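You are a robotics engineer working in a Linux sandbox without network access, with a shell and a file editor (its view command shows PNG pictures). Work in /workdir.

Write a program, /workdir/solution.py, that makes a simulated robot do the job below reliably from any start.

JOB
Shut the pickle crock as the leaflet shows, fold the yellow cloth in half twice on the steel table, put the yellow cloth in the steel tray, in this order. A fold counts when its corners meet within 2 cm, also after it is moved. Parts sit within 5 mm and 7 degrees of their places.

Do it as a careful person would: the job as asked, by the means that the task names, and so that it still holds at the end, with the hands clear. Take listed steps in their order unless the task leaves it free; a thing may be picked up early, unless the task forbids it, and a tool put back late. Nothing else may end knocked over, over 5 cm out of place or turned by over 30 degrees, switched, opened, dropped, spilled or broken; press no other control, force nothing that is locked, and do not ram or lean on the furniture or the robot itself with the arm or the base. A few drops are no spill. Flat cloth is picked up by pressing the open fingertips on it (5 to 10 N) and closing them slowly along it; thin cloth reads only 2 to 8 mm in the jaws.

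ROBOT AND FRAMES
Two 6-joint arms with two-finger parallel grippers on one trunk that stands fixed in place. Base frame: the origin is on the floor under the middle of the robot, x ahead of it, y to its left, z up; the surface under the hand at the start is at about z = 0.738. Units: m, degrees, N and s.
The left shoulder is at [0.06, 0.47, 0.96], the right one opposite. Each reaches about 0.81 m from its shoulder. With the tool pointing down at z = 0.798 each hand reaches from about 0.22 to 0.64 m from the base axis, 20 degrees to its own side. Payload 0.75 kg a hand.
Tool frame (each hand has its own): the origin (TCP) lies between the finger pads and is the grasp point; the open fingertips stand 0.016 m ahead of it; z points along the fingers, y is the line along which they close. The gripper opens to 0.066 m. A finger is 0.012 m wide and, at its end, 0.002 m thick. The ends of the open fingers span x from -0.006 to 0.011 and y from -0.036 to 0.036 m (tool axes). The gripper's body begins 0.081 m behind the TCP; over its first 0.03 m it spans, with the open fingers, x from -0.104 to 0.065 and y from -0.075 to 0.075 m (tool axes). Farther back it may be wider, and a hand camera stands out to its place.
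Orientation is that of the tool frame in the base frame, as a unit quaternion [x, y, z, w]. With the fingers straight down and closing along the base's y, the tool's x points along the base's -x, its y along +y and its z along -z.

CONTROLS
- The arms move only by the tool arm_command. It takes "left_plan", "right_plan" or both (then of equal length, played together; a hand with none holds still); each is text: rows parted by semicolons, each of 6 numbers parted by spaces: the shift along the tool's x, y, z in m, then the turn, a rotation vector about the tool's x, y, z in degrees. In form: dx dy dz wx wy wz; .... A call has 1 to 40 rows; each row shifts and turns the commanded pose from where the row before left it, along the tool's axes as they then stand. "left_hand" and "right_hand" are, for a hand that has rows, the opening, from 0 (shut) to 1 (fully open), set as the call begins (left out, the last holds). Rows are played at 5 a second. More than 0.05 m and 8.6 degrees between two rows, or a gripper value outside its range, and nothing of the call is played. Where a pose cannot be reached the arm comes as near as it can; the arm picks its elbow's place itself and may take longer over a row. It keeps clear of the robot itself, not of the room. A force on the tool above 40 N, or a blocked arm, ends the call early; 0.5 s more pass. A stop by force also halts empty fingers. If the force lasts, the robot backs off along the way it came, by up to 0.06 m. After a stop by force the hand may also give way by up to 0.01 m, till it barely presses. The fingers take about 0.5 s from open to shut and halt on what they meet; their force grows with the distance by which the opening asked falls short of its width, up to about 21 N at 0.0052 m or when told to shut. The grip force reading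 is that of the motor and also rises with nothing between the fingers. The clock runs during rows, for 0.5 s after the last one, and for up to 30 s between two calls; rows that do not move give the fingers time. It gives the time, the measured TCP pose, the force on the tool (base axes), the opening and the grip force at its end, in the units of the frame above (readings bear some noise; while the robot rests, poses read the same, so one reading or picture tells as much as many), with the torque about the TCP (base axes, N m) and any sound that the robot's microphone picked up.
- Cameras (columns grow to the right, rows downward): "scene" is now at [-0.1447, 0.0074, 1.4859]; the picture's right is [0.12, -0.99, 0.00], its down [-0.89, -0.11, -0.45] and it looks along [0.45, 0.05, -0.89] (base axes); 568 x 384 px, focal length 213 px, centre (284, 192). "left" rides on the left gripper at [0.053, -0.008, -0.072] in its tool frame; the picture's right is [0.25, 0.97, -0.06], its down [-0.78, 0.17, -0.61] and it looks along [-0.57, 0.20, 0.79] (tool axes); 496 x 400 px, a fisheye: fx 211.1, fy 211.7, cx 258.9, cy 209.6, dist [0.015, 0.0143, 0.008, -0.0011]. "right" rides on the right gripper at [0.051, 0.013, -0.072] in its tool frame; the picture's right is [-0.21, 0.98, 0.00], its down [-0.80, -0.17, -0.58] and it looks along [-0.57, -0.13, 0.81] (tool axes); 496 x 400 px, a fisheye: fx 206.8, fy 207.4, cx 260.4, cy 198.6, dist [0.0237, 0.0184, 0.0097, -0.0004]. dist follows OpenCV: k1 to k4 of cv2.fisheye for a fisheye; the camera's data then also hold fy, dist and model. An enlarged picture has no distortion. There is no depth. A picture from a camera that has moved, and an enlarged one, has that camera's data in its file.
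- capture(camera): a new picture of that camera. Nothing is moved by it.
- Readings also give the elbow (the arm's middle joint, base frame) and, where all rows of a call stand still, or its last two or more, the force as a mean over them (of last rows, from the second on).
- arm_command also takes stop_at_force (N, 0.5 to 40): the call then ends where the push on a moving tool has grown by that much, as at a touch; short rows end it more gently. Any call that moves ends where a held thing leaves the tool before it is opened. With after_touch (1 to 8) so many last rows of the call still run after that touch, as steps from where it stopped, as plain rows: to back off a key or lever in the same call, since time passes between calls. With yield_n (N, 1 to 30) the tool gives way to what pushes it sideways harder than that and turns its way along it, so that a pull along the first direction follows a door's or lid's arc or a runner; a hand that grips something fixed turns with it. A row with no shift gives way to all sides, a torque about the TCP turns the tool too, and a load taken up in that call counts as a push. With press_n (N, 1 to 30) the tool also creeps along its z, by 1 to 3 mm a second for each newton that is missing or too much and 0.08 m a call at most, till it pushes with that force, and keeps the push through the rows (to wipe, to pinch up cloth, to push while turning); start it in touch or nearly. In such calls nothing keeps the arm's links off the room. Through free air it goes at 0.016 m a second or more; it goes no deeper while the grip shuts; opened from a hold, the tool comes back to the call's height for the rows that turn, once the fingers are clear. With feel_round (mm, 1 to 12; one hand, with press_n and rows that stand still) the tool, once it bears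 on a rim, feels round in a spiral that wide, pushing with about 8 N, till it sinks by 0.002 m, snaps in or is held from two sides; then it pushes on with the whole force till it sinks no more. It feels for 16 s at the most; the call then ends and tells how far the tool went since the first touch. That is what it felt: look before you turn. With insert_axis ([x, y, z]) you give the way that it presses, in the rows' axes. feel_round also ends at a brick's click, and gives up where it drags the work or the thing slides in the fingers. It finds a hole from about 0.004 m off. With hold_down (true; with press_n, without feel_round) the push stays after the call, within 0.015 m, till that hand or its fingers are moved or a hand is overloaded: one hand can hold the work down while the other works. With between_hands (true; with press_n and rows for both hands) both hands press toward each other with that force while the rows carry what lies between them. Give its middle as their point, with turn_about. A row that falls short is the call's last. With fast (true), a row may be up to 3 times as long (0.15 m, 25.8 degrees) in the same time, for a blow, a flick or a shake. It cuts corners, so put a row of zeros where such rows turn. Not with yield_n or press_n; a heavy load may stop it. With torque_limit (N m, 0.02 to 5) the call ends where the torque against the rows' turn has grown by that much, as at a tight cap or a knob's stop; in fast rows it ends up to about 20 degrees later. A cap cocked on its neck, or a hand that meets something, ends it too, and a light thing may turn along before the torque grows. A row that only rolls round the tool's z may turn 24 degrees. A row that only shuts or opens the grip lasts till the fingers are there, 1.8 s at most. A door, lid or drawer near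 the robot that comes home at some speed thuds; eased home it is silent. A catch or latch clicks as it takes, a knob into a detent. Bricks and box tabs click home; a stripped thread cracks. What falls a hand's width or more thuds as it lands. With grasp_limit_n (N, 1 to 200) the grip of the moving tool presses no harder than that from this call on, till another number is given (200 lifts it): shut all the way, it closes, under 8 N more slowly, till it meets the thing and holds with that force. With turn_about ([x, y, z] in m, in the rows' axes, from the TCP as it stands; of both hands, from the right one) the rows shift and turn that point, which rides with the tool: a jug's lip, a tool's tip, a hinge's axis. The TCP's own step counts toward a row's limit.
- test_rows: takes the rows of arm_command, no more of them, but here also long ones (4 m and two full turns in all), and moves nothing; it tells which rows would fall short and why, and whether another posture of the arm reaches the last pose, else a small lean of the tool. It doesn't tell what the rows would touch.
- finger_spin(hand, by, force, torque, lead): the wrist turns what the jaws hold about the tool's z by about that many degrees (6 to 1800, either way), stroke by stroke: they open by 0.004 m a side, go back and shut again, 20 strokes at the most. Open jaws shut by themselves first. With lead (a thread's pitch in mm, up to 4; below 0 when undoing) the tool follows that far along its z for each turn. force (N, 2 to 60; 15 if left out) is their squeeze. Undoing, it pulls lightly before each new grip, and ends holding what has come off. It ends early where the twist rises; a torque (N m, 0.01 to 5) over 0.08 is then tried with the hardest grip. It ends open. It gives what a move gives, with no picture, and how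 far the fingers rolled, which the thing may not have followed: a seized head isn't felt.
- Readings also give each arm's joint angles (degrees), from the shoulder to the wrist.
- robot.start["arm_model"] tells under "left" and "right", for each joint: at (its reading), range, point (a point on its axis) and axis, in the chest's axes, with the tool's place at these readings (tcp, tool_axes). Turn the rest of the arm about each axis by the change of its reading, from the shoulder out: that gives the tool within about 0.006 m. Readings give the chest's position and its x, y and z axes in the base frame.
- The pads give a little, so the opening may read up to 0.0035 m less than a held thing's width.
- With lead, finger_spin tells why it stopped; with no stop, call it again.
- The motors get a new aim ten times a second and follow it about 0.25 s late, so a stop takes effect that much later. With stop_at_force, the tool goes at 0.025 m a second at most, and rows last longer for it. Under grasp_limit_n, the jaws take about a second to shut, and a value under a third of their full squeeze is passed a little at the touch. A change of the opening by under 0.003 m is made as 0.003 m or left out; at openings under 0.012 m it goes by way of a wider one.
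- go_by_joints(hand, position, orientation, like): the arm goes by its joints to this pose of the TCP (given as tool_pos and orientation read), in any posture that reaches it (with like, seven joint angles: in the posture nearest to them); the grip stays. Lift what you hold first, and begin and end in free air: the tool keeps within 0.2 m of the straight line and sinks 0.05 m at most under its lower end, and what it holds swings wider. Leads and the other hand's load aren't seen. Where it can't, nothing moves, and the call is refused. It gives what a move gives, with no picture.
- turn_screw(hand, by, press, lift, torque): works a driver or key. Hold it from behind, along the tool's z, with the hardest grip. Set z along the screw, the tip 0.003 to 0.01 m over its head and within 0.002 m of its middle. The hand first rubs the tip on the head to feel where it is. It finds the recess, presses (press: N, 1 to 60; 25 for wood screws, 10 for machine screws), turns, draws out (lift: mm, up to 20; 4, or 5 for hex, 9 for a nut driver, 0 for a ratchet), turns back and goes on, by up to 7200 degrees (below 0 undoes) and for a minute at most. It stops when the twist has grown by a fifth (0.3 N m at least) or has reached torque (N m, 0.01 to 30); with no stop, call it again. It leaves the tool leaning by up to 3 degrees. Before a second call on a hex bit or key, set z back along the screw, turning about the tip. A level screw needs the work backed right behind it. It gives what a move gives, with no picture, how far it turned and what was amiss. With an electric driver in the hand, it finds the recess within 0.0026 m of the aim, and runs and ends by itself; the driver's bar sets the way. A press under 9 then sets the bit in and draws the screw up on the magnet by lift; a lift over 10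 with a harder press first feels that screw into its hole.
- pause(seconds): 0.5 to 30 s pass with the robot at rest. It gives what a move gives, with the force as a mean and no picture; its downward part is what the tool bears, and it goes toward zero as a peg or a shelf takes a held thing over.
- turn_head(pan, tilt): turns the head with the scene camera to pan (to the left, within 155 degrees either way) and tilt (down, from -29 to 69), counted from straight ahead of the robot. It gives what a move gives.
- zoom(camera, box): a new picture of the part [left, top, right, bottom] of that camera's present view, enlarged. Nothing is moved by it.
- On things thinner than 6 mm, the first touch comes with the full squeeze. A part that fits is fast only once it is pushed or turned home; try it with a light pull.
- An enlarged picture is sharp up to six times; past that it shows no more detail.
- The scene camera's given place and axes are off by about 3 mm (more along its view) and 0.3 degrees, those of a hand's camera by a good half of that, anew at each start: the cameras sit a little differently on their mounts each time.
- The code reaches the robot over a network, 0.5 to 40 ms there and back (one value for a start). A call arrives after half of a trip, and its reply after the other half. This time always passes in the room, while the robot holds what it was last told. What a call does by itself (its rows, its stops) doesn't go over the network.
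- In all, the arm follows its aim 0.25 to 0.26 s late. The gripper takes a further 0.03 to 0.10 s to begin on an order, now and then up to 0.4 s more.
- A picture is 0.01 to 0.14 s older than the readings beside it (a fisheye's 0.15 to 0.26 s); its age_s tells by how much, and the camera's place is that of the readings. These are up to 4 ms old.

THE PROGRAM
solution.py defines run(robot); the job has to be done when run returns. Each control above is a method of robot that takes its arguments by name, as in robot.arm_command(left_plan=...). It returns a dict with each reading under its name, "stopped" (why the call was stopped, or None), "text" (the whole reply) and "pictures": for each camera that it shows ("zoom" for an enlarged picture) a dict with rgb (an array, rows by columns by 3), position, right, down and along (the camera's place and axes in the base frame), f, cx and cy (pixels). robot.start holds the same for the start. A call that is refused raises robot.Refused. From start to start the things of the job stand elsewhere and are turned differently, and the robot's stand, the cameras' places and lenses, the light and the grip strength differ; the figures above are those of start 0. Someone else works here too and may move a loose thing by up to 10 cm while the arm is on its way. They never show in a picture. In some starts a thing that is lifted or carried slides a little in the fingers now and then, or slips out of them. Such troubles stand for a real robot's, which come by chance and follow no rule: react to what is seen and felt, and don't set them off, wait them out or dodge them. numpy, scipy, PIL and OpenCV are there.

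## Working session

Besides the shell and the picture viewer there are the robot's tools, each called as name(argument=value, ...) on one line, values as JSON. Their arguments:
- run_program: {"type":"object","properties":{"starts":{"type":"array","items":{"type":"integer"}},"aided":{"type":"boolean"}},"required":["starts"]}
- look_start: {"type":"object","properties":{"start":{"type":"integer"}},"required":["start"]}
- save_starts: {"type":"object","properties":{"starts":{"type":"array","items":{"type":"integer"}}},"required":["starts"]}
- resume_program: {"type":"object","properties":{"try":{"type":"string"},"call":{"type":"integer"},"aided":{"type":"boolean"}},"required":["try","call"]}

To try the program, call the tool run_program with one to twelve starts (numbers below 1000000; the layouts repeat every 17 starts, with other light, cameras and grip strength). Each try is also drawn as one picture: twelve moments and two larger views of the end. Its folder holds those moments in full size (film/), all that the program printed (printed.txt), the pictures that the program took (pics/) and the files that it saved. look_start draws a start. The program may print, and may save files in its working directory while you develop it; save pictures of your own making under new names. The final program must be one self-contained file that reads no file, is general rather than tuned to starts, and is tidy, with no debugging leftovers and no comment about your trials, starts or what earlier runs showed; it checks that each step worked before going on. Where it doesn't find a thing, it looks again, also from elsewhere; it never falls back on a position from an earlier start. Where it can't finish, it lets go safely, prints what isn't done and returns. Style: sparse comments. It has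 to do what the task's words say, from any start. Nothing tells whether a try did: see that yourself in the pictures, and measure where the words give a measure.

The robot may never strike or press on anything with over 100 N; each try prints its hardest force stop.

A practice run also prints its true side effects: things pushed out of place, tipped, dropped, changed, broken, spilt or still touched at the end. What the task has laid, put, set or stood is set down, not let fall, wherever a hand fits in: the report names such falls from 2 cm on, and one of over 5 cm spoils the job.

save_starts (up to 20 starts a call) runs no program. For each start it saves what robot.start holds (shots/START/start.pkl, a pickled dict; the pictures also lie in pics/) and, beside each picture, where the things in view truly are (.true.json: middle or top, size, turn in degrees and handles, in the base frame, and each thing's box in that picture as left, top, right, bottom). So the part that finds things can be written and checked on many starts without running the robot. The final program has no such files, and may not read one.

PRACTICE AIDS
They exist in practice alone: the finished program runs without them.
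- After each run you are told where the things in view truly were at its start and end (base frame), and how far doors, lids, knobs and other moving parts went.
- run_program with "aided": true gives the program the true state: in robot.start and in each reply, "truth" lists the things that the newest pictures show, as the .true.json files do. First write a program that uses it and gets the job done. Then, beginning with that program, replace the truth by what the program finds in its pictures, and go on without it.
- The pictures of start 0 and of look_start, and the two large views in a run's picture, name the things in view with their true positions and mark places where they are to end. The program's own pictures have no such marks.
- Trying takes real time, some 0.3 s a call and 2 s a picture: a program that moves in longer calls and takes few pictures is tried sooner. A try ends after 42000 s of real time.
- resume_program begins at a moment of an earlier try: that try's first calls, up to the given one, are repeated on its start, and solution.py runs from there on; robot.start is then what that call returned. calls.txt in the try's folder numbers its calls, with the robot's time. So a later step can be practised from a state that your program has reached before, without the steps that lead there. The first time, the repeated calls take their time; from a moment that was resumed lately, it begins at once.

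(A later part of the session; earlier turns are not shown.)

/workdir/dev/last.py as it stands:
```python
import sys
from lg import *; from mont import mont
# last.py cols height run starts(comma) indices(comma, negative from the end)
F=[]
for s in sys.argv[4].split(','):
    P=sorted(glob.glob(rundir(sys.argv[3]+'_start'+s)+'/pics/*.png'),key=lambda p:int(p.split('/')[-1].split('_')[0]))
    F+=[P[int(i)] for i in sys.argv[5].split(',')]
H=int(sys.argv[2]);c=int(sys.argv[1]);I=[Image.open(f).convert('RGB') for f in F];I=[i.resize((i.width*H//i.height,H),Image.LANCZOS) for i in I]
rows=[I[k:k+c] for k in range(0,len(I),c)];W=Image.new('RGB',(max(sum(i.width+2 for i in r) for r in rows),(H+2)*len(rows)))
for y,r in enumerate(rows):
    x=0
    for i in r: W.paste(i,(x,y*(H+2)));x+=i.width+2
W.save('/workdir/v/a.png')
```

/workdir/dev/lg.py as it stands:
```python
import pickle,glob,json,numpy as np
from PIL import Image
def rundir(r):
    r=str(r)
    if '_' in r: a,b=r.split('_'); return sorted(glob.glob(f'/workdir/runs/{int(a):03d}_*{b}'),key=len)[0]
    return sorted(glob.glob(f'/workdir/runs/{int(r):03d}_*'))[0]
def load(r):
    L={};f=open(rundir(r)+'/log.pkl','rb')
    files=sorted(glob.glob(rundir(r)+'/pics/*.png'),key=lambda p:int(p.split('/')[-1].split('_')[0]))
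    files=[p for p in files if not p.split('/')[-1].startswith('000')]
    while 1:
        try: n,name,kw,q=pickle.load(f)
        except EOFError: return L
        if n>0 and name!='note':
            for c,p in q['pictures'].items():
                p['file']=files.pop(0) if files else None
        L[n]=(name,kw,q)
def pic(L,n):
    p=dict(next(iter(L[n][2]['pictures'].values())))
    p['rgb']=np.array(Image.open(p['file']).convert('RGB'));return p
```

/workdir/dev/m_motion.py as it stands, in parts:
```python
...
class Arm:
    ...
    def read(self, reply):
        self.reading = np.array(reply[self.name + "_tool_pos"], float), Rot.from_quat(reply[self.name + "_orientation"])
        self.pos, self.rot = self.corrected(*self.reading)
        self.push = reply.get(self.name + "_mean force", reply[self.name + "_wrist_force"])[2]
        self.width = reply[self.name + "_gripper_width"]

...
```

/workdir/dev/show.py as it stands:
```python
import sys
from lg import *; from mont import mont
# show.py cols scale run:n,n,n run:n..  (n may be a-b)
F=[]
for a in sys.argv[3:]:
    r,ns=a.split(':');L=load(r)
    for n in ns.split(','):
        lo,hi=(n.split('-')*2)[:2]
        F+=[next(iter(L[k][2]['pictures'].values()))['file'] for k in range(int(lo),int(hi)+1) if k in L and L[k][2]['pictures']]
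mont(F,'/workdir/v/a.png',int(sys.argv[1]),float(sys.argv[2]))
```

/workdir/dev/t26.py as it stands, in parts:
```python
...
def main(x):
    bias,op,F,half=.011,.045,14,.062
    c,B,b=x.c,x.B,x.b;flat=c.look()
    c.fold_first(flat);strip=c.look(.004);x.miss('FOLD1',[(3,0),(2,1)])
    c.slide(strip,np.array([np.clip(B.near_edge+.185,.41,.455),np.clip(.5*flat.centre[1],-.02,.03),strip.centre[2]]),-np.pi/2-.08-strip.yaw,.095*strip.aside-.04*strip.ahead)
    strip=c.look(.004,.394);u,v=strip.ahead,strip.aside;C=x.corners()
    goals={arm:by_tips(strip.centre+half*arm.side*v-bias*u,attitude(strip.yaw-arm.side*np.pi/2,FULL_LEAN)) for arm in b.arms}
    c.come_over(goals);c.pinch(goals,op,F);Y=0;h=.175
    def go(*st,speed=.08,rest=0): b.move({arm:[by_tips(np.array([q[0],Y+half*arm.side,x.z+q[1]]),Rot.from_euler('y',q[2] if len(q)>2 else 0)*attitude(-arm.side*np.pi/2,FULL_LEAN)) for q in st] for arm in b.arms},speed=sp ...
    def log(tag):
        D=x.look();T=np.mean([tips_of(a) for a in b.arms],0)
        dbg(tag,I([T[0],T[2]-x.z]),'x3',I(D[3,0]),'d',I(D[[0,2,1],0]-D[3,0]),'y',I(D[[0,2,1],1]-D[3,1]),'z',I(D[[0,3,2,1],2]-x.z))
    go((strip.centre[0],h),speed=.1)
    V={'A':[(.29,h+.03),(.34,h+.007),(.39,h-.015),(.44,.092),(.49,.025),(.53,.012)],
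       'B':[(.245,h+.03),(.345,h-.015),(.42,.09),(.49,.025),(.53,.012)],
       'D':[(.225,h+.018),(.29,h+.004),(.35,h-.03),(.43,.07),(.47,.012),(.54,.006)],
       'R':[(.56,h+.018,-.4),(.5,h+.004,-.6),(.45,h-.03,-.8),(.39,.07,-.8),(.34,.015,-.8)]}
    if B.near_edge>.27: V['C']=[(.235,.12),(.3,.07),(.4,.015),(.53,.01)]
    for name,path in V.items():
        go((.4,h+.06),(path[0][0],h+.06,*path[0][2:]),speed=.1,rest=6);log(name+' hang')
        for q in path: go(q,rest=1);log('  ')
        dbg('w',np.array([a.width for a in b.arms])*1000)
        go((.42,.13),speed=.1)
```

run_program(starts=[0,3,7,8], aided=true)

```text
start 0: the program ran to its end; ended at 190 s after 134 calls; force stops 0; side effects: drying cloth is still touched; picture: runs/034_start0/film.png
truly, at the start (base frame, m): wooden disc middle [0.398, 0.345, 0.767], turned -89.0 degrees; stone ring middle [0.528, 0.217, 0.755], turned -78.0 degrees; stone ring middle [0.599, 0.233, 0.752], turned -84.0 degrees; crock lid middle [0.32, 0.242, 0.767], turned -89.0 degrees; yellow cloth middle [0.428, -0.04, 0.739], its own corners [[0.29, 0.163, 0.739], [0.27, -0.233, 0.743], [0.568, -0.244, 0.739], [0.584, 0.153, 0.739]], 100% lying open; steel table top [0.585, -0.041, 0.738], turned -89.0 degrees; cloth tray top [0.464, -0.397, 0.742], turned -103.0 degrees; crock work board middle [0.423, 0.291, 0.742], turned -89.0 degrees; pickle crock middle [0.525, 0.335, 0.796], turned -89.0 degrees
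truly, at the end (base frame, m): wooden disc middle [0.398, 0.345, 0.767], turned -89.0 degrees; stone ring middle [0.528, 0.217, 0.755], turned -78.0 degrees; stone ring middle [0.599, 0.233, 0.752], turned -84.0 degrees; crock lid middle [0.32, 0.242, 0.767], turned -89.0 degrees; yellow cloth middle [0.429, 0.006, 0.749], its own corners [[0.537, 0.053, 0.741], [0.498, 0.093, 0.739], [0.505, 0.089, 0.742], [0.543, 0.054, 0.739]], 26% lying open; steel table top [0.585, -0.041, 0.738], turned -89.0 degrees; crock work board middle [0.423, 0.291, 0.742], turned -89.0 degrees; pickle crock middle [0.525, 0.335, 0.796], turned -89.0 degrees; steel tray middle [0.464, -0.397, 0.749], turned -103.0 degrees; pickle crock leaflet middle [0.78, -0.05, 0.871], turned -95.0 degrees

start 3: the program ran to its end; ended at 199 s after 141 calls; force stops 0; side effects: drying cloth is still touched; picture: runs/034_start3/film.png
truly, at the start (base frame, m): wooden disc middle [0.399, 0.475, 0.763], turned 176.0 degrees; stone ring middle [0.506, 0.306, 0.751], turned -91.0 degrees; stone ring middle [0.57, 0.29, 0.751], turned -165.0 degrees; crock lid middle [0.355, 0.323, 0.763], turned -85.0 degrees; yellow cloth middle [0.515, 0.042, 0.735], its own corners [[0.351, 0.224, 0.735], [0.387, -0.171, 0.739], [0.683, -0.141, 0.735], [0.644, 0.254, 0.736]], 100% lying open; steel table top [0.637, 0.058, 0.735], turned -85.0 degrees; cloth tray top [0.548, -0.275, 0.739], turned -81.0 degrees; crock work board middle [0.454, 0.379, 0.739], turned -85.0 degrees; pickle crock middle [0.553, 0.429, 0.792], turned -85.0 degrees; steel tray middle [0.548, -0.275, 0.746], turned -81.0 degrees
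truly, at the end (base frame, m): wooden disc middle [0.399, 0.475, 0.763], turned 176.0 degrees; stone ring middle [0.506, 0.306, 0.751], turned -91.0 degrees; stone ring middle [0.57, 0.29, 0.751], turned -165.0 degrees; crock lid middle [0.355, 0.323, 0.763], turned -85.0 degrees; yellow cloth middle [0.434, -0.023, 0.747], its own corners [[0.513, 0.099, 0.735], [0.496, 0.059, 0.735], [0.504, -0.042, 0.736], [0.487, -0.068, 0.736]], 29% lying open; steel table top [0.637, 0.058, 0.735], turned -85.0 degrees; cloth tray top [0.548, -0.275, 0.739], turned -81.0 degrees; steel tray middle [0.548, -0.275, 0.746], turned -81.0 degrees; crock work board middle [0.454, 0.379, 0.739], turned -85.0 degrees; pickle crock middle [0.553, 0.429, 0.792], turned -85.0 degrees

start 7: the program ran to its end; ended at 194 s after 135 calls; force stops 0; side effects: drying cloth is still touched; picture: runs/034_start7/film.png
truly, at the start (base frame, m): wooden disc middle [0.34, 0.374, 0.763], turned -16.0 degrees; stone ring middle [0.484, 0.213, 0.751], turned -84.0 degrees; stone ring middle [0.572, 0.192, 0.751], turned -179.0 degrees; crock lid middle [0.357, 0.229, 0.763], turned -85.0 degrees; yellow cloth middle [0.496, -0.047, 0.736], its own corners [[0.332, 0.136, 0.736], [0.366, -0.259, 0.739], [0.663, -0.231, 0.736], [0.626, 0.165, 0.736]], 100% lying open; steel table top [0.641, -0.035, 0.735], turned -85.0 degrees; cloth tray top [0.502, -0.391, 0.739], turned -77.0 degrees; crock work board middle [0.456, 0.285, 0.739], turned -85.0 degrees; pickle crock middle [0.555, 0.336, 0.792], turned -85.0 degrees
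truly, at the end (base frame, m): wooden disc middle [0.34, 0.374, 0.763], turned -16.0 degrees; stone ring middle [0.484, 0.213, 0.751], turned -84.0 degrees; stone ring middle [0.572, 0.192, 0.751], turned -179.0 degrees; crock lid middle [0.357, 0.229, 0.763], turned -85.0 degrees; yellow cloth middle [0.417, 0.005, 0.747], its own corners [[0.528, 0.069, 0.737], [0.474, 0.077, 0.736], [0.493, 0.069, 0.736], [0.531, 0.07, 0.736]], 24% lying open; steel table top [0.641, -0.035, 0.735], turned -85.0 degrees; crock work board middle [0.456, 0.285, 0.739], turned -85.0 degrees; pickle crock middle [0.555, 0.336, 0.792], turned -85.0 degrees; steel tray middle [0.502, -0.391, 0.746], turned -77.0 degrees

start 8: the program ran to its end; ended at 119 s after 74 calls; force stops 0; side effects: drying cloth is still touched; picture: runs/034_start8/film.png
truly, at the start (base frame, m): wooden disc middle [0.459, 0.389, 0.765], turned -90.0 degrees; stone ring middle [0.471, 0.257, 0.752], turned 86.0 degrees; stone ring middle [0.642, 0.259, 0.752], turned 176.0 degrees; crock lid middle [0.379, 0.287, 0.764], turned -90.0 degrees; yellow cloth middle [0.495, -0.011, 0.737], its own corners [[0.352, 0.189, 0.737], [0.342, -0.207, 0.74], [0.64, -0.211, 0.737], [0.647, 0.186, 0.737]], 100% lying open; steel table top [0.638, -0.001, 0.736], turned -90.0 degrees; cloth tray top [0.502, -0.33, 0.74], turned -88.0 degrees; steel tray middle [0.502, -0.33, 0.747], turned -88.0 degrees; crock work board middle [0.483, 0.334, 0.74], turned -90.0 degrees; pickle crock middle [0.586, 0.376, 0.793], turned -90.0 degrees
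truly, at the end (base frame, m): wooden disc middle [0.459, 0.389, 0.765], turned -90.0 degrees; stone ring middle [0.471, 0.257, 0.752], turned 86.0 degrees; stone ring middle [0.642, 0.259, 0.752], turned 176.0 degrees; crock lid middle [0.379, 0.287, 0.764], turned -90.0 degrees; yellow cloth middle [0.448, 0.01, 0.744], its own corners [[0.623, 0.077, 0.738], [0.279, 0.094, 0.743], [0.279, 0.092, 0.737], [0.628, 0.072, 0.737]], 45% lying open; steel table top [0.638, -0.001, 0.736], turned -90.0 degrees; cloth tray top [0.502, -0.33, 0.74], turned -88.0 degrees; steel tray middle [0.502, -0.33, 0.747], turned -88.0 degrees; crock work board middle [0.483, 0.334, 0.74], turned -90.0 degrees; pickle crock middle [0.586, 0.376, 0.793], turned -90.0 degrees; pickle crock leaflet middle [0.796, -0.046, 0.869], turned -77.0 degrees
```

```bash
cd /workdir/dev; EX='calib\|look\|pinched\|rim\|grasp\|slid\|hang 0' ./dd 34 0 3 7 8
```

```text
== 0
38 pinch left 3.2 right 2.4
49 FOLD1 [5 5] [4 2] [2 8 1 1] 0.51
77 pinch left 6.2 right 6.5
80 A hang [293 227] x3 284 d [ 14  -8 -16] y [ 1 38 46] z [35 28 65 75]
82    [293 207] x3 288 d [ 17 -10 -18] y [ 1 39 47] z [15  7 44 53]
84    [338 179] x3 287 d [30 32 26] y [ 4 38 43] z [ 1  1 17 25]
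86    [388 158] x3 310 d [22 40 37] y [ 6 35 38] z [1 1 1 7]
88    [438  90] x3 308 d [21 34 36] y [ 7 38 40] z [1 1 1 6]
90    [489  24] x3 308 d [20 33 35] y [ 8 39 41] z [1 1 1 7]
92    [528  11] x3 329 d [15 31 32] y [ 8 41 43] z [1 3 1 7]
92 w [6.2 2.2]
95 B hang [248 229] x3 234 d [  9  -6 -13] y [-4 32 40] z [36 29 65 74]
97    [248 208] x3 234 d [  8  -6 -13] y [-5 31 39] z [15  8 45 53]
99    [343 158] x3 259 d [22 37 30] y [ 5 32 34] z [1 1 2 6]
101    [417  89] x3 264 d [18 33 30] y [ 6 35 35] z [1 1 1 7]
103    [487  23] x3 291 d [15 32 30] y [ 6 36 35] z [1 3 1 8]
105    [528  11] x3 328 d [14 32 30] y [ 6 36 35] z [1 3 1 8]
105 w [6.2 2.2]
108 D hang [227 229] x3 211 d [ 11  -3 -10] y [-4 32 39] z [35 29 64 72]
110    [227 196] x3 211 d [ 10  -5 -12] y [-5 31 38] z [ 2 -4 32 40]
112    [287 176] x3 230 d [18 34 26] y [ 1 31 35] z [ 1  1 14 20]
114    [348 143] x3 248 d [19 35 32] y [ 3 32 34] z [1 1 1 3]
116    [427  69] x3 259 d [16 33 32] y [ 4 33 33] z [1 3 1 8]
118    [467  11] x3 268 d [14 32 31] y [ 4 34 34] z [1 3 1 8]
120    [537   7] x3 336 d [13 33 32] y [ 4 35 34] z [1 3 1 8]
120 w [6.2 2.2]
123 R hang [557 231] x3 541 d [ 18  -4 -11] y [-2 38 41] z [38 30 65 70]
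125    [560 196] x3 546 d [ 25   0 -11] y [-3 35 38] z [ 3  1 29 35]
127    [501 166] x3 538 d [ 30 -14 -53] y [ 4 32 35] z [1 1 3 2]
129    [452 136] x3 553 d [ -2 -37 -50] y [ 0 29 34] z [3 1 1 1]
131    [394  74] x3 552 d [ -2 -40 -50] y [ 0 29 34] z [3 1 4 1]
133    [345  19] x3 539 d [ -5 -41 -49] y [-1 33 37] z [3 1 4 1]
133 w [5.7 1.9]
134 STOP ["left hand out of reach, approached as far as the arm can: row 4 (row 4: the arm can't take that pose from this posture; short by 0.012 m and 3.0 degrees)", "right hand out of reach, approached as far as the arm can: row 4 (row 4: the arm can't take that pose from this posture; short by 0.013 m and 4.0 degrees)"]
134 send:170 < move:189 < go:803 < main:817 < run:792 Setback('a pose is out of reach')
== 3
39 pinch left 2.4 right 5.6
50 FOLD1 [3 0] [ 5 -1] [2 6 0 0] 0.51
84 pinch left 4.9 right 3.8
87 A hang [293 229] x3 281 d [ 20 -12   4] y [131  36  94] z [ 58 -11  23  56]
89    [292 207] x3 272 d [ 13 -16  12] y [130  37  94] z [ 38 -32   3  36]
91    [333 179] x3 281 d [ 56 -16  33] y [143  49 101] z [  9 -45 -14   7]
93    [383 158] x3 279 d [56 -9 45] y [138  54 107] z [  3 -39   0   0]
95    [434  91] x3 262 d [81  8 48] y [145  53 117] z [  0 -25   0   2]
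97    [484  22] x3 261 d [85 25 63] y [135  47 104] z [  2 -10   0   4]
99    [525  10] x3 294 d [77 27 67] y [140  43 103] z [0 1 0 4]
99 w [2.8 3.8]
102 B hang [246 229] x3 234 d [  6 -14   3] y [136  21  97] z [ 55 -14  19  55]
104    [246 208] x3 221 d [ 11 -12  15] y [136  22  97] z [ 35 -34   0  34]
106    [339 157] x3 269 d [38 -8 21] y [151  29 108] z [  0 -72 -39   1]
108    [414  88] x3 263 d [ 35 -11  18] y [149  30 106] z [  1 -70 -35   5]
110    [485  23] x3 253 d [74 24 71] y [151  32 105] z [  0 -16   2   6]
112    [524  11] x3 287 d [70 27 72] y [153  32 106] z [0 1 1 6]
112 w [2.8 3.8]
115 D hang [225 230] x3 220 d [  0 -14  -3] y [143  17 100] z [ 57 -15  17  56]
117    [225 197] x3 206 d [  5 -10  11] y [142  17  99] z [ 24 -46 -14  23]
119    [284 177] x3 268 d [ -2 -10   7] y [147  20 103] z [  8 -67 -34   5]
121    [342 144] x3 268 d [ 8 -8 -5] y [153  21 105] z [  0 -84 -52  -2]
123    [423  68] x3 263 d [18 -8 15] y [148  20 105] z [  0 -77 -43   7]
125    [464  12] x3 253 d [47  2 48] y [156  24 108] z [  0 -43  -2   5]
127    [535   6] x3 296 d [69 28 77] y [159  24 114] z [0 1 3 4]
127 w [2.8 4.2]
130 R hang [555 230] x3 516 d [14 15 35] y [153  26 114] z [59  0 15 58]
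132    [558 196] x3 515 d [19 19 41] y [153  27 116] z [24  1  2 24]
134    [499 167] x3 516 d [11 15  5] y [166  28 124] z [0 1 2 0]
136    [449 137] x3 508 d [15 12 -2] y [171  30 124] z [0 1 2 0]
138    [392  73] x3 507 d [17 10 -4] y [171  29 127] z [0 1 1 0]
140    [344  19] x3 490 d [27 15  9] y [170  27 129] z [0 1 1 0]
140 w [2.8 3.5]
141 STOP ["left hand out of reach, approached as far as the arm can: row 4 (row 4: the arm can't take that pose from this posture; short by 0.011 m and 4.0 degrees)", "right hand out of reach, approached as far as the arm can: row 4 (row 4: the arm can't take that pose from this posture; short by 0.007 m and 2.0 degrees)"]
141 send:170 < move:189 < go:803 < main:817 < run:792 Setback('a pose is out of reach')
== 7
37 pinch left 2.0 right 8.0
48 FOLD1 [ 2 -1] [6 0] [2 5 1 1] 0.51
78 pinch left 3.6 right 3.2
81 A hang [292 226] x3 310 d [  2 -22 -32] y [ 3 -1  6] z [33 30 62 68]
83    [290 207] x3 294 d [  1 -10 -18] y [ 3 -1  6] z [13  9 42 48]
85    [332 179] x3 294 d [13 25 19] y [ 5 -1  6] z [ 1  1 14 19]
87    [383 158] x3 313 d [11 29 29] y [ 5 -2  5] z [1 2 4 7]
89    [435  90] x3 312 d [10 30 31] y [ 5 -1  5] z [1 1 4 8]
91    [487  23] x3 312 d [10 30 31] y [ 5 -1  5] z [1 1 4 8]
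93    [527  12] x3 339 d [10 30 32] y [ 3 -3  3] z [1 1 4 8]
93 w [3.2 2.8]
96 B hang [246 228] x3 260 d [  2 -20 -28] y [ 0 -6  1] z [36 32 64 71]
98    [244 207] x3 248 d [  1 -12 -18] y [ 1 -4  3] z [14 10 43 49]
100    [338 158] x3 254 d [ 5 24 24] y [ 1 -5  3] z [ -9 -12   9  13]
102    [415  89] x3 271 d [ 6 31 34] y [ 1 -5  2] z [1 2 4 8]
104    [486  23] x3 302 d [ 6 32 35] y [ 1 -5  1] z [1 2 4 8]
106    [526  11] x3 336 d [ 8 32 34] y [ 1 -5  1] z [1 1 4 8]
106 w [3.2 2.8]
109 D hang [225 228] x3 241 d [  1 -19 -26] y [-3 -4  2] z [35 31 64 69]
111    [225 196] x3 234 d [  1 -14 -22] y [-4 -5  2] z [ 4  1 33 40]
113    [283 178] x3 267 d [ 3  0 -8] y [-2 -4  2] z [-15 -20  13  19]
115    [344 145] x3 252 d [ 4 17 17] y [-2 -5  2] z [-19 -23   5  10]
117    [425  70] x3 269 d [ 5 31 34] y [-2 -5  1] z [1 3 4 8]
119    [466  12] x3 280 d [ 8 31 33] y [-1 -6  0] z [1 2 4 8]
121    [536   7] x3 346 d [ 8 31 34] y [-1 -4  2] z [1 2 4 8]
121 w [3.2 2.8]
124 R hang [554 230] x3 557 d [  1 -11 -18] y [1 0 3] z [36 29 61 65]
126    [559 196] x3 564 d [  0 -20 -28] y [2 0 4] z [ 3  1 29 33]
128    [500 167] x3 560 d [  0 -51 -66] y [2 0 4] z [2 1 1 2]
130    [450 138] x3 553 d [ -2 -44 -67] y [ 2 -2  5] z [2 1 1 1]
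132    [392  74] x3 549 d [ -1 -43 -63] y [ 0 -3  5] z [2 1 1 1]
134    [344  18] x3 537 d [ -4 -39 -58] y [-1 -1  8] z [3 1 1 1]
134 w [3.2 2.8]
135 STOP ["left hand out of reach, approached as far as the arm can: row 4 (row 4: the arm can't take that pose from this posture; short by 0.008 m and 2.0 degrees)", "right hand out of reach, approached as far as the arm can: row 4 (row 4: the arm can't take that pose from this posture; short by 0.006 m and 2.0 degrees)"]
135 send:170 < move:189 < go:803 < main:817 < run:792 Setback('a pose is out of reach')
== 8
36 pinch left 6.9 right 2.0
47 FOLD1 [8 5] [3 1] [2 7 1 1] 0.52
73 pinch left 4.3 right 8.5
74 STOP stopped in row 4 (right hand): the held thing left the tool; the commanded pose is now the measured one
74 send:170 < move:189 < go:803 < main:807 < run:792 Setback('stopped in row 4 (right hand): the held thing left the tool; the commanded pose is now the measured one')
```

```bash
cd /workdir/dev
python show.py 4 0.62 33_start0:86,87,90,91 33_start14:85,86,89,90 33_start16:84,85,88,89 33_start8:80,81,84,85
```

```text
(no output)
```

View /workdir/v/a.png

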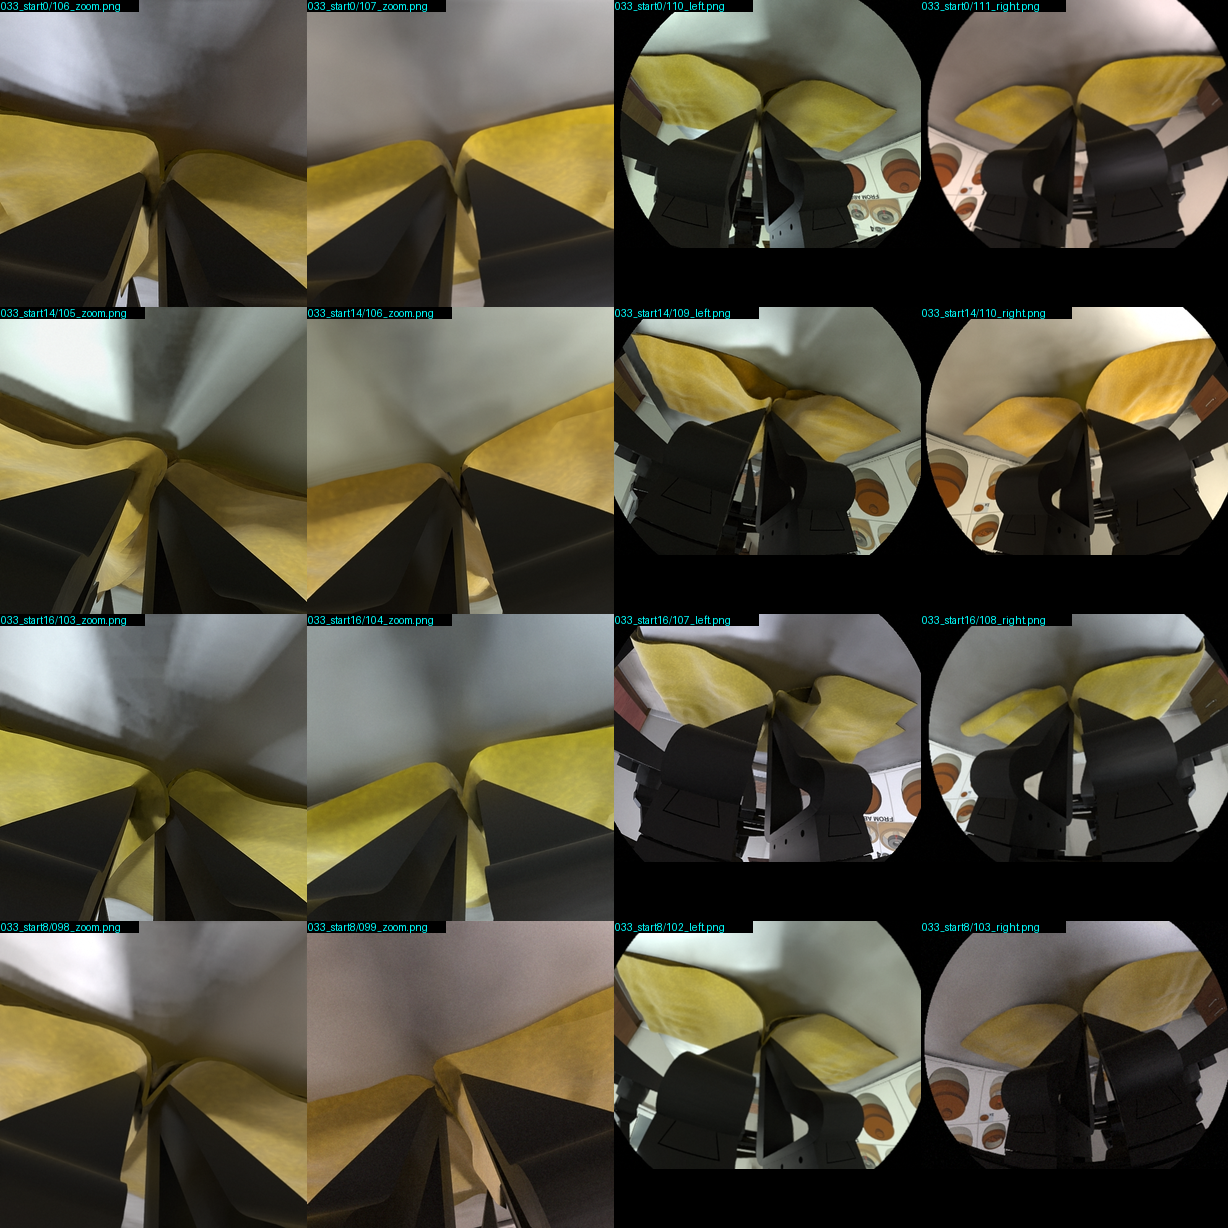

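```bash
cd /workdir/dev; cat t23.py; ls ../runs | grep '^03[01]'; EX='calib\|look\|pinched\|rim\|grasp\|slid\|hang 0' ./dd 31 $(ls ../runs | grep '^031' | sed 's/.*start//') | cut -c1-200
```

```text
def I(v): return (np.array(v)*1000).round().astype(int)
def carry(x,strip,op,inside,toe,roll,F=13):
    c,B,b=x.c,x.B,x.b
    mid=strip.corners[[1,2]].mean(0)-(op/2+inside)*strip.ahead
    goals={arm:by_tips(mid+.058*arm.side*strip.aside,attitude(strip.yaw-arm.side*(np.pi/2-toe),FULL_LEAN)) for arm in b.arms}
    def go(*st,speed=.07,rest=2): b.move({arm:[by_tips(np.array([q[0],q[1]+.059*arm.side,x.z+q[2]]),Rot.from_euler('y',-q[3])*attitude(-arm.side*(np.pi/2-toe),FULL_LEAN)) for q in st] for arm in b.arms},speed=speed,rest=rest)
    def log(tag):
        B.eyes.capture('left');B.eyes.zoom(np.array([.42,mid[1],x.z+.05]),.27);C=x.corners();T=tips_of(b.left)
        dbg(tag,'T',I(T-[0,0,x.z]),*[I(C[i]-at_height(T,x.z)) for i in range(4)],np.array([a.width*1000 for a in b.arms]));return C
    c.come_over(goals);c.pinch(goals,op,F);log('pinched');X,Y=mid[:2];X=max(B.near_edge+.025,.31)+.315
    go((mid[0],Y,.03,.1),(X,0,.12,.6),(X-.08,0,.14,roll));C=log('up')
    E=(C[1]+C[2])/2;T=E[0]+op+inside;Y=E[1]-.074
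    go((T+.11,Y,.125,roll),(T+.045,Y,.06,roll));log('mid')
    go((T+.01,Y,.025,roll),(T-.012,Y,.014,roll));log('down')
    b.grip(goals,.025,4);go((T-.04,Y,.05,roll),(T-.04,Y,.09,roll));c.let_go(goals,.025);c.look(.008);x.miss(f'FOLD2 {op} {inside} {toe} {roll}',[(0,2),(1,2),(3,2)])
def main(x):
    c,B,b=x.c,x.B,x.b;flat=c.look()
    P={0:(.044,.002,.15,.45),9:(.044,.002,.15,.3),10:(.036,.002,.15,.45),13:(.04,0,.15,.45),14:(.044,.006,.15,.5),16:(.044,.002,.15,.45)}[x.sid]
    c.fold_first(flat);strip=c.look(.004);x.miss('FOLD1',[(3,0),(2,1)])
    xm=max(.395,B.near_edge+.125);strip.centre=strip.centre+(xm-.365)*strip.aside
    c.slide(strip,np.array([xm,0,strip.centre[2]]),-np.pi/2-.05-strip.yaw,.095*strip.aside-.04*strip.ahead)
    carry(x,c.look(.004,.397),*P)
030_start0
030_start10
030_start13
030_start14
030_start16
030_start9
031_start0
031_start10
031_start13
031_start14
031_start16
031_start9
== 0
38 pinch left 2.2 right 2.2
49 FOLD1 [10  6] [5 2] [2 8 1 1] 0.51
81 pinch left 4.6 right 3.0
86 up T [544  56 127] [ -4  14 128] [-244   -3    8] [-243   -4    1] [  9  -4 124] [4.1 2.7]
87 STOP ["right hand out of reach, approached as far as the arm can: row 13 (row 13: the arm can't take that pose from this posture; short by 0.009 m and 0.0 degrees)"]
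87 n move
    self.send({arm: poses[first:first + 40] for arm, poses in rows.items()}, **options)
    ~~~~~~~~~^^^^^^^^^^^^^^^^^^^^^^^^^^^^^^^^^^^^^^^^^^^^^^^^^^^^^^^^^^^^^^^^^^^^^^^^^^
  File "solution.py", line 170, in send
    raise Setback(reply["stopped"] or "a pose is out of reach")
<run_path>.Setback: a pose is out of reach

== 10
37 pinch left 2.3 right 2.1
48 FOLD1 [6 2] [8 0] [2 8 1 1] 0.51
80 pinch left 1.8 right 7.5
85 up T [545  60 122] [ -9  14 121] [-267   28    8] [-268   21    1] [ 72 -95   3] [1.8 2. ]
88 mid T [363  68  59] [-7 16 58] [-85  20   8] [-86  13   1] [ 117 -121   22] [1.8 2. ]
89 STOP ["left hand out of reach, approached as far as the arm can: row 5 (row 5: the arm would meet the robot's body; short by 0.004 m and 0.0 degrees)"]
89 n move
    self.send({arm: poses[first:first + 40] for arm, poses in rows.items()}, **options)
    ~~~~~~~~~^^^^^^^^^^^^^^^^^^^^^^^^^^^^^^^^^^^^^^^^^^^^^^^^^^^^^^^^^^^^^^^^^^^^^^^^^^
  File "solution.py", line 170, in send
    raise Setback(reply["stopped"] or "a pose is out of reach")
<run_path>.Setback: a pose is out of reach

== 13
38 pinch left 2.4 right 3.1
49 FOLD1 [3 4] [1 1] [2 7 1 1] 0.52
80 pinch left 3.0 right 8.9
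85 up T [544  62 124] [ -7   6 137] [-254   11    7] [-254    8    1] [   7 -116   33] [2.4 4.1]
88 mid T [379  56  64] [-9  7 74] [-88  16   7] [-88  13   1] [  58 -120    6] [2.4 4.1]
91 down T [323  56  16] [-10  10  26] [-40  21   7] [-39  18   1] [  80 -125    7] [2.4 4.2]
98 FOLD2 0.04 0 0.15 0.45 [10 -3] [-1  4] [ 120 -143] [19  5  1  7] 0.26
== 14
40 pinch left 2.2 right 2.0
51 FOLD1 [2 1] [ 3 -1] [2 5 1 1] 0.5
83 pinch left 5.7 right 2.0
88 up T [546  62 127] [  8  16 127] [-239   25    5] [-239   22    1] [  5  12 116] [5.5 1.8]
91 mid T [408  68  65] [ 3 20 60] [-102   19    5] [-102   16    1] [-1 15 51] [5.5 1.8]
94 down T [353  68  18] [ 4 21 14] [-60  15   5] [-60  12   1] [ 4 17 10] [5.5 1.8]
101 FOLD2 0.044 0.006 0.15 0.5 [68  7] [0 3] [69  5] [14  5  1  8] 0.25
== 16
37 pinch left 7.3 right 7.0
56 pinch left 8.9 right 2.3
67 FOLD1 [10  6] [5 3] [2 7 0 0] 0.5
104 pinch left 5.4 right 4.7
109 up T [573  56 124] [ -2  17 126] [-230   23    7] [-229   21    0] [ 11  -2 118] [3.7 1.9]
112 mid T [436  60  58] [ 3 23 60] [-91  21   7] [-91  18   0] [16  4 52] [3.7 1.9]
113 STOP ["left hand out of reach, approached as far as the arm can: row 2 (row 2: the arm can't take that pose from this posture; short by 0.01 m and 0.0 degrees)", "right hand out of reach, approach
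113 n move
    self.send({arm: poses[first:first + 40] for arm, poses in rows.items()}, **options)
    ~~~~~~~~~^^^^^^^^^^^^^^^^^^^^^^^^^^^^^^^^^^^^^^^^^^^^^^^^^^^^^^^^^^^^^^^^^^^^^^^^^^
  File "solution.py", line 170, in send
    raise Setback(reply["stopped"] or "a pose is out of reach")
<run_path>.Setback: a pose is out of reach

== 9
37 pinch left 2.1 right 8.0
48 FOLD1 [6 4] [2 1] [2 7 1 1] 0.52
77 pinch left 6.6 right 2.8
82 up T [546  62 125] [ -1  15 127] [-254   15    7] [-254   14    1] [  3  12 122] [5.9 2.1]
85 mid T [388  61  65] [-2 15 68] [-97  15   7] [-97  14   1] [ 2 13 62] [5.9 2.1]
86 STOP ["right hand out of reach, approached as far as the arm can: row 4 (row 4: the arm can't take that pose from this posture; short by 0.011 m and 0.0 degrees)"]
86 n move
    self.send({arm: poses[first:first + 40] for arm, poses in rows.items()}, **options)
    ~~~~~~~~~^^^^^^^^^^^^^^^^^^^^^^^^^^^^^^^^^^^^^^^^^^^^^^^^^^^^^^^^^^^^^^^^^^^^^^^^^^
  File "solution.py", line 170, in send
    raise Setback(reply["stopped"] or "a pose is out of reach")
<run_path>.Setback: a pose is out of reach
```

```bash
cd /workdir/dev; python last.py 3 300 31 $(ls ../runs | grep '^031' | sed 's/.*start//' | paste -sd,) -1
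```

```text
(no output)
```

View /workdir/v/a.png

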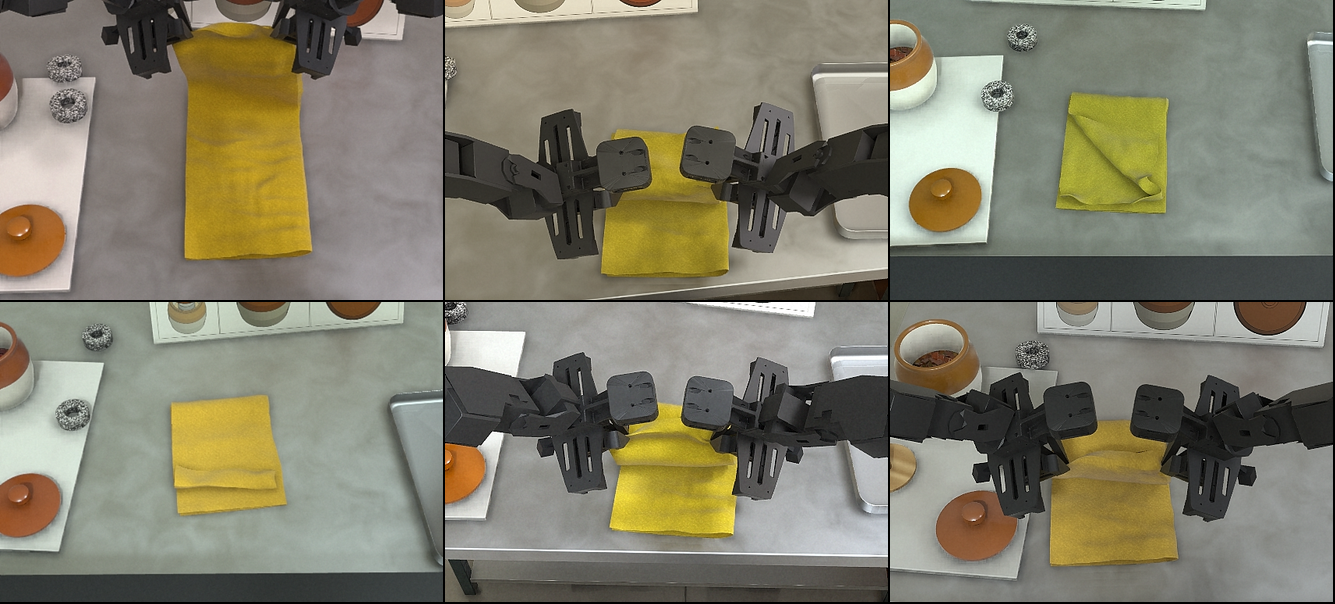

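```bash
cd /workdir/dev; python - <<'E'
s=open('t26.py').read()
s=s.replace("bias,op,F,half=.011,.045,14,.062","bias,op,F,half=.002,{0:.038,3:.038,7:.045,8:.038,9:.038}[x.sid],14,.062")
s=s.replace(""",
       'R':[(.56,h+.018,-.4),(.5,h+.004,-.6),(.45,h-.03,-.8),(.39,.07,-.8),(.34,.015,-.8)]}""",""",
       'N':[(.54,h+.008),(.46,h-.006),(.4,h-.035),(.33,.07),(.29,.015)]}""")
s=s.replace("'D':[(.225,h+.018),(.29,h+.004),(.35,h-.03),","'D':[(.225,h+.006),(.29,h-.008),(.35,h-.035),")
s=s.replace("for q in path: go(q,rest=1);log('  ')","for k,q in enumerate(path):\n            go(q,rest=1)\n            if k in(1,len(path)-1) or name=='A' and k: log('  ')")
open('t26.py','w').write(s)
E
./mk t26.py
```

```text
(no output)
```

run_program(starts=[0,3,7,8,9], aided=true)

```text
start 0: the program ran to its end; ended at 184 s after 117 calls; force stops 0; side effects: drying cloth is still touched; picture: runs/035_start0/film.png
truly, at the start (base frame, m): wooden disc middle [0.398, 0.345, 0.767], turned -89.0 degrees; stone ring middle [0.528, 0.217, 0.755], turned -78.0 degrees; stone ring middle [0.599, 0.233, 0.752], turned -84.0 degrees; crock lid middle [0.32, 0.242, 0.767], turned -89.0 degrees; yellow cloth middle [0.428, -0.04, 0.739], its own corners [[0.29, 0.163, 0.739], [0.27, -0.233, 0.743], [0.568, -0.244, 0.739], [0.584, 0.153, 0.739]], 100% lying open; steel table top [0.585, -0.041, 0.738], turned -89.0 degrees; cloth tray top [0.464, -0.397, 0.742], turned -103.0 degrees; crock work board middle [0.423, 0.291, 0.742], turned -89.0 degrees; pickle crock middle [0.525, 0.335, 0.796], turned -89.0 degrees
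truly, at the end (base frame, m): wooden disc middle [0.398, 0.345, 0.767], turned -89.0 degrees; stone ring middle [0.528, 0.217, 0.755], turned -78.0 degrees; stone ring middle [0.599, 0.233, 0.752], turned -84.0 degrees; crock lid middle [0.32, 0.242, 0.767], turned -89.0 degrees; yellow cloth middle [0.534, -0.003, 0.879], its own corners [[0.531, 0.071, 0.792], [0.524, 0.082, 0.792], [0.53, 0.032, 0.763], [0.539, 0.041, 0.767]], 7% lying open; steel table top [0.585, -0.041, 0.738], turned -89.0 degrees; cloth tray top [0.464, -0.397, 0.742], turned -103.0 degrees; pickle crock leaflet middle [0.78, -0.05, 0.871], turned -95.0 degrees; pickle crock middle [0.525, 0.335, 0.796], turned -89.0 degrees; crock work board middle [0.423, 0.291, 0.742], turned -89.0 degrees; steel tray middle [0.464, -0.397, 0.749], turned -103.0 degrees

start 3: the program ran to its end; ended at 127 s after 79 calls; force stops 0; side effects: drying cloth is still touched; picture: runs/035_start3/film.png
truly, at the start (base frame, m): wooden disc middle [0.399, 0.475, 0.763], turned 176.0 degrees; stone ring middle [0.506, 0.306, 0.751], turned -91.0 degrees; stone ring middle [0.57, 0.29, 0.751], turned -165.0 degrees; crock lid middle [0.355, 0.323, 0.763], turned -85.0 degrees; yellow cloth middle [0.515, 0.042, 0.735], its own corners [[0.351, 0.224, 0.735], [0.387, -0.171, 0.739], [0.683, -0.141, 0.735], [0.644, 0.254, 0.736]], 100% lying open; steel table top [0.637, 0.058, 0.735], turned -85.0 degrees; cloth tray top [0.548, -0.275, 0.739], turned -81.0 degrees; crock work board middle [0.454, 0.379, 0.739], turned -85.0 degrees; pickle crock middle [0.553, 0.429, 0.792], turned -85.0 degrees; steel tray middle [0.548, -0.275, 0.746], turned -81.0 degrees
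truly, at the end (base frame, m): wooden disc middle [0.399, 0.475, 0.763], turned 176.0 degrees; stone ring middle [0.506, 0.306, 0.751], turned -91.0 degrees; stone ring middle [0.57, 0.29, 0.751], turned -165.0 degrees; crock lid middle [0.355, 0.323, 0.763], turned -85.0 degrees; yellow cloth middle [0.449, 0.027, 0.742], its own corners [[0.62, 0.104, 0.737], [0.274, 0.097, 0.74], [0.274, 0.092, 0.735], [0.622, 0.102, 0.735]], 45% lying open; steel table top [0.637, 0.058, 0.735], turned -85.0 degrees; cloth tray top [0.548, -0.275, 0.739], turned -81.0 degrees; steel tray middle [0.548, -0.275, 0.746], turned -81.0 degrees; crock work board middle [0.454, 0.379, 0.739], turned -85.0 degrees; pickle crock middle [0.553, 0.429, 0.792], turned -85.0 degrees; pickle crock leaflet middle [0.848, 0.08, 0.867], turned -78.0 degrees

start 7: the program ran to its end; ended at 213 s after 135 calls; force stops 0; side effects: drying cloth is still touched; picture: runs/035_start7/film.png
truly, at the start (base frame, m): wooden disc middle [0.34, 0.374, 0.763], turned -16.0 degrees; stone ring middle [0.484, 0.213, 0.751], turned -84.0 degrees; stone ring middle [0.572, 0.192, 0.751], turned -179.0 degrees; crock lid middle [0.357, 0.229, 0.763], turned -85.0 degrees; yellow cloth middle [0.496, -0.047, 0.736], its own corners [[0.332, 0.136, 0.736], [0.366, -0.259, 0.739], [0.663, -0.231, 0.736], [0.626, 0.165, 0.736]], 100% lying open; steel table top [0.641, -0.035, 0.735], turned -85.0 degrees; cloth tray top [0.502, -0.391, 0.739], turned -77.0 degrees; crock work board middle [0.456, 0.285, 0.739], turned -85.0 degrees; pickle crock middle [0.555, 0.336, 0.792], turned -85.0 degrees
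truly, at the end (base frame, m): wooden disc middle [0.34, 0.374, 0.763], turned -16.0 degrees; stone ring middle [0.484, 0.213, 0.751], turned -84.0 degrees; stone ring middle [0.572, 0.192, 0.751], turned -179.0 degrees; crock lid middle [0.357, 0.229, 0.763], turned -85.0 degrees; yellow cloth middle [0.398, -0.009, 0.776], its own corners [[0.388, 0.097, 0.736], [0.367, 0.088, 0.737], [0.308, 0.026, 0.739], [0.31, 0.018, 0.737]], 16% lying open; steel table top [0.641, -0.035, 0.735], turned -85.0 degrees; cloth tray top [0.502, -0.391, 0.739], turned -77.0 degrees; crock work board middle [0.456, 0.285, 0.739], turned -85.0 degrees; pickle crock middle [0.555, 0.336, 0.792], turned -85.0 degrees; steel tray middle [0.502, -0.391, 0.746], turned -77.0 degrees; pickle crock leaflet middle [0.832, -0.04, 0.868], turned -70.0 degrees

start 8: the program ran to its end; ended at 214 s after 137 calls; force stops 0; side effects: drying cloth is still touched; picture: runs/035_start8/film.png
truly, at the start (base frame, m): wooden disc middle [0.459, 0.389, 0.765], turned -90.0 degrees; stone ring middle [0.471, 0.257, 0.752], turned 86.0 degrees; stone ring middle [0.642, 0.259, 0.752], turned 176.0 degrees; crock lid middle [0.379, 0.287, 0.764], turned -90.0 degrees; yellow cloth middle [0.495, -0.011, 0.737], its own corners [[0.352, 0.189, 0.737], [0.342, -0.207, 0.74], [0.64, -0.211, 0.737], [0.647, 0.186, 0.737]], 100% lying open; steel table top [0.638, -0.001, 0.736], turned -90.0 degrees; cloth tray top [0.502, -0.33, 0.74], turned -88.0 degrees; steel tray middle [0.502, -0.33, 0.747], turned -88.0 degrees; crock work board middle [0.483, 0.334, 0.74], turned -90.0 degrees; pickle crock middle [0.586, 0.376, 0.793], turned -90.0 degrees
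truly, at the end (base frame, m): wooden disc middle [0.459, 0.389, 0.765], turned -90.0 degrees; stone ring middle [0.471, 0.257, 0.752], turned 86.0 degrees; stone ring middle [0.642, 0.259, 0.752], turned 176.0 degrees; crock lid middle [0.379, 0.287, 0.764], turned -90.0 degrees; yellow cloth middle [0.4, 0.005, 0.782], its own corners [[0.358, 0.086, 0.737], [0.34, 0.078, 0.745], [0.342, 0.079, 0.74], [0.342, 0.079, 0.739]], 12% lying open; steel table top [0.638, -0.001, 0.736], turned -90.0 degrees; cloth tray top [0.502, -0.33, 0.74], turned -88.0 degrees; steel tray middle [0.502, -0.33, 0.747], turned -88.0 degrees; crock work board middle [0.483, 0.334, 0.74], turned -90.0 degrees; pickle crock middle [0.586, 0.376, 0.793], turned -90.0 degrees; pickle crock leaflet middle [0.796, -0.046, 0.869], turned -77.0 degrees

start 9: the program ran to its end; ended at 189 s after 121 calls; force stops 0; side effects: drying cloth is still touched; picture: runs/035_start9/film.png
truly, at the start (base frame, m): wooden disc middle [0.426, 0.297, 0.767], turned -110.0 degrees; stone ring middle [0.441, 0.129, 0.755], turned -9.0 degrees; stone ring middle [0.627, 0.124, 0.751], turned 57.0 degrees; crock lid middle [0.338, 0.17, 0.767], turned -95.0 degrees; yellow cloth middle [0.425, -0.126, 0.739], its own corners [[0.296, 0.083, 0.739], [0.258, -0.312, 0.743], [0.555, -0.337, 0.739], [0.59, 0.059, 0.74]], 100% lying open; steel table top [0.569, -0.141, 0.738], turned -95.0 degrees; cloth tray top [0.423, -0.456, 0.742], turned -94.0 degrees; crock work board middle [0.446, 0.207, 0.742], turned -95.0 degrees; pickle crock middle [0.552, 0.239, 0.796], turned -95.0 degrees; steel tray middle [0.423, -0.456, 0.749], turned -94.0 degrees; pickle crock leaflet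 middle [0.761, -0.095, 0.871], turned -95.0 degrees
truly, at the end (base frame, m): wooden disc middle [0.426, 0.297, 0.767], turned -110.0 degrees; stone ring middle [0.441, 0.129, 0.755], turned -9.0 degrees; stone ring middle [0.627, 0.124, 0.751], turned 57.0 degrees; crock lid middle [0.338, 0.17, 0.767], turned -95.0 degrees; yellow cloth middle [0.414, 0.01, 0.79], its own corners [[0.465, 0.08, 0.741], [0.424, 0.083, 0.739], [0.433, 0.079, 0.739], [0.466, 0.082, 0.739]], 11% lying open; steel table top [0.569, -0.141, 0.738], turned -95.0 degrees; cloth tray top [0.423, -0.456, 0.742], turned -94.0 degrees; crock work board middle [0.446, 0.207, 0.742], turned -95.0 degrees; pickle crock middle [0.552, 0.239, 0.796], turned -95.0 degrees; pickle crock leaflet middle [0.761, -0.095, 0.871], turned -95.0 degrees; steel tray middle [0.423, -0.456, 0.749], turned -94.0 degrees
```

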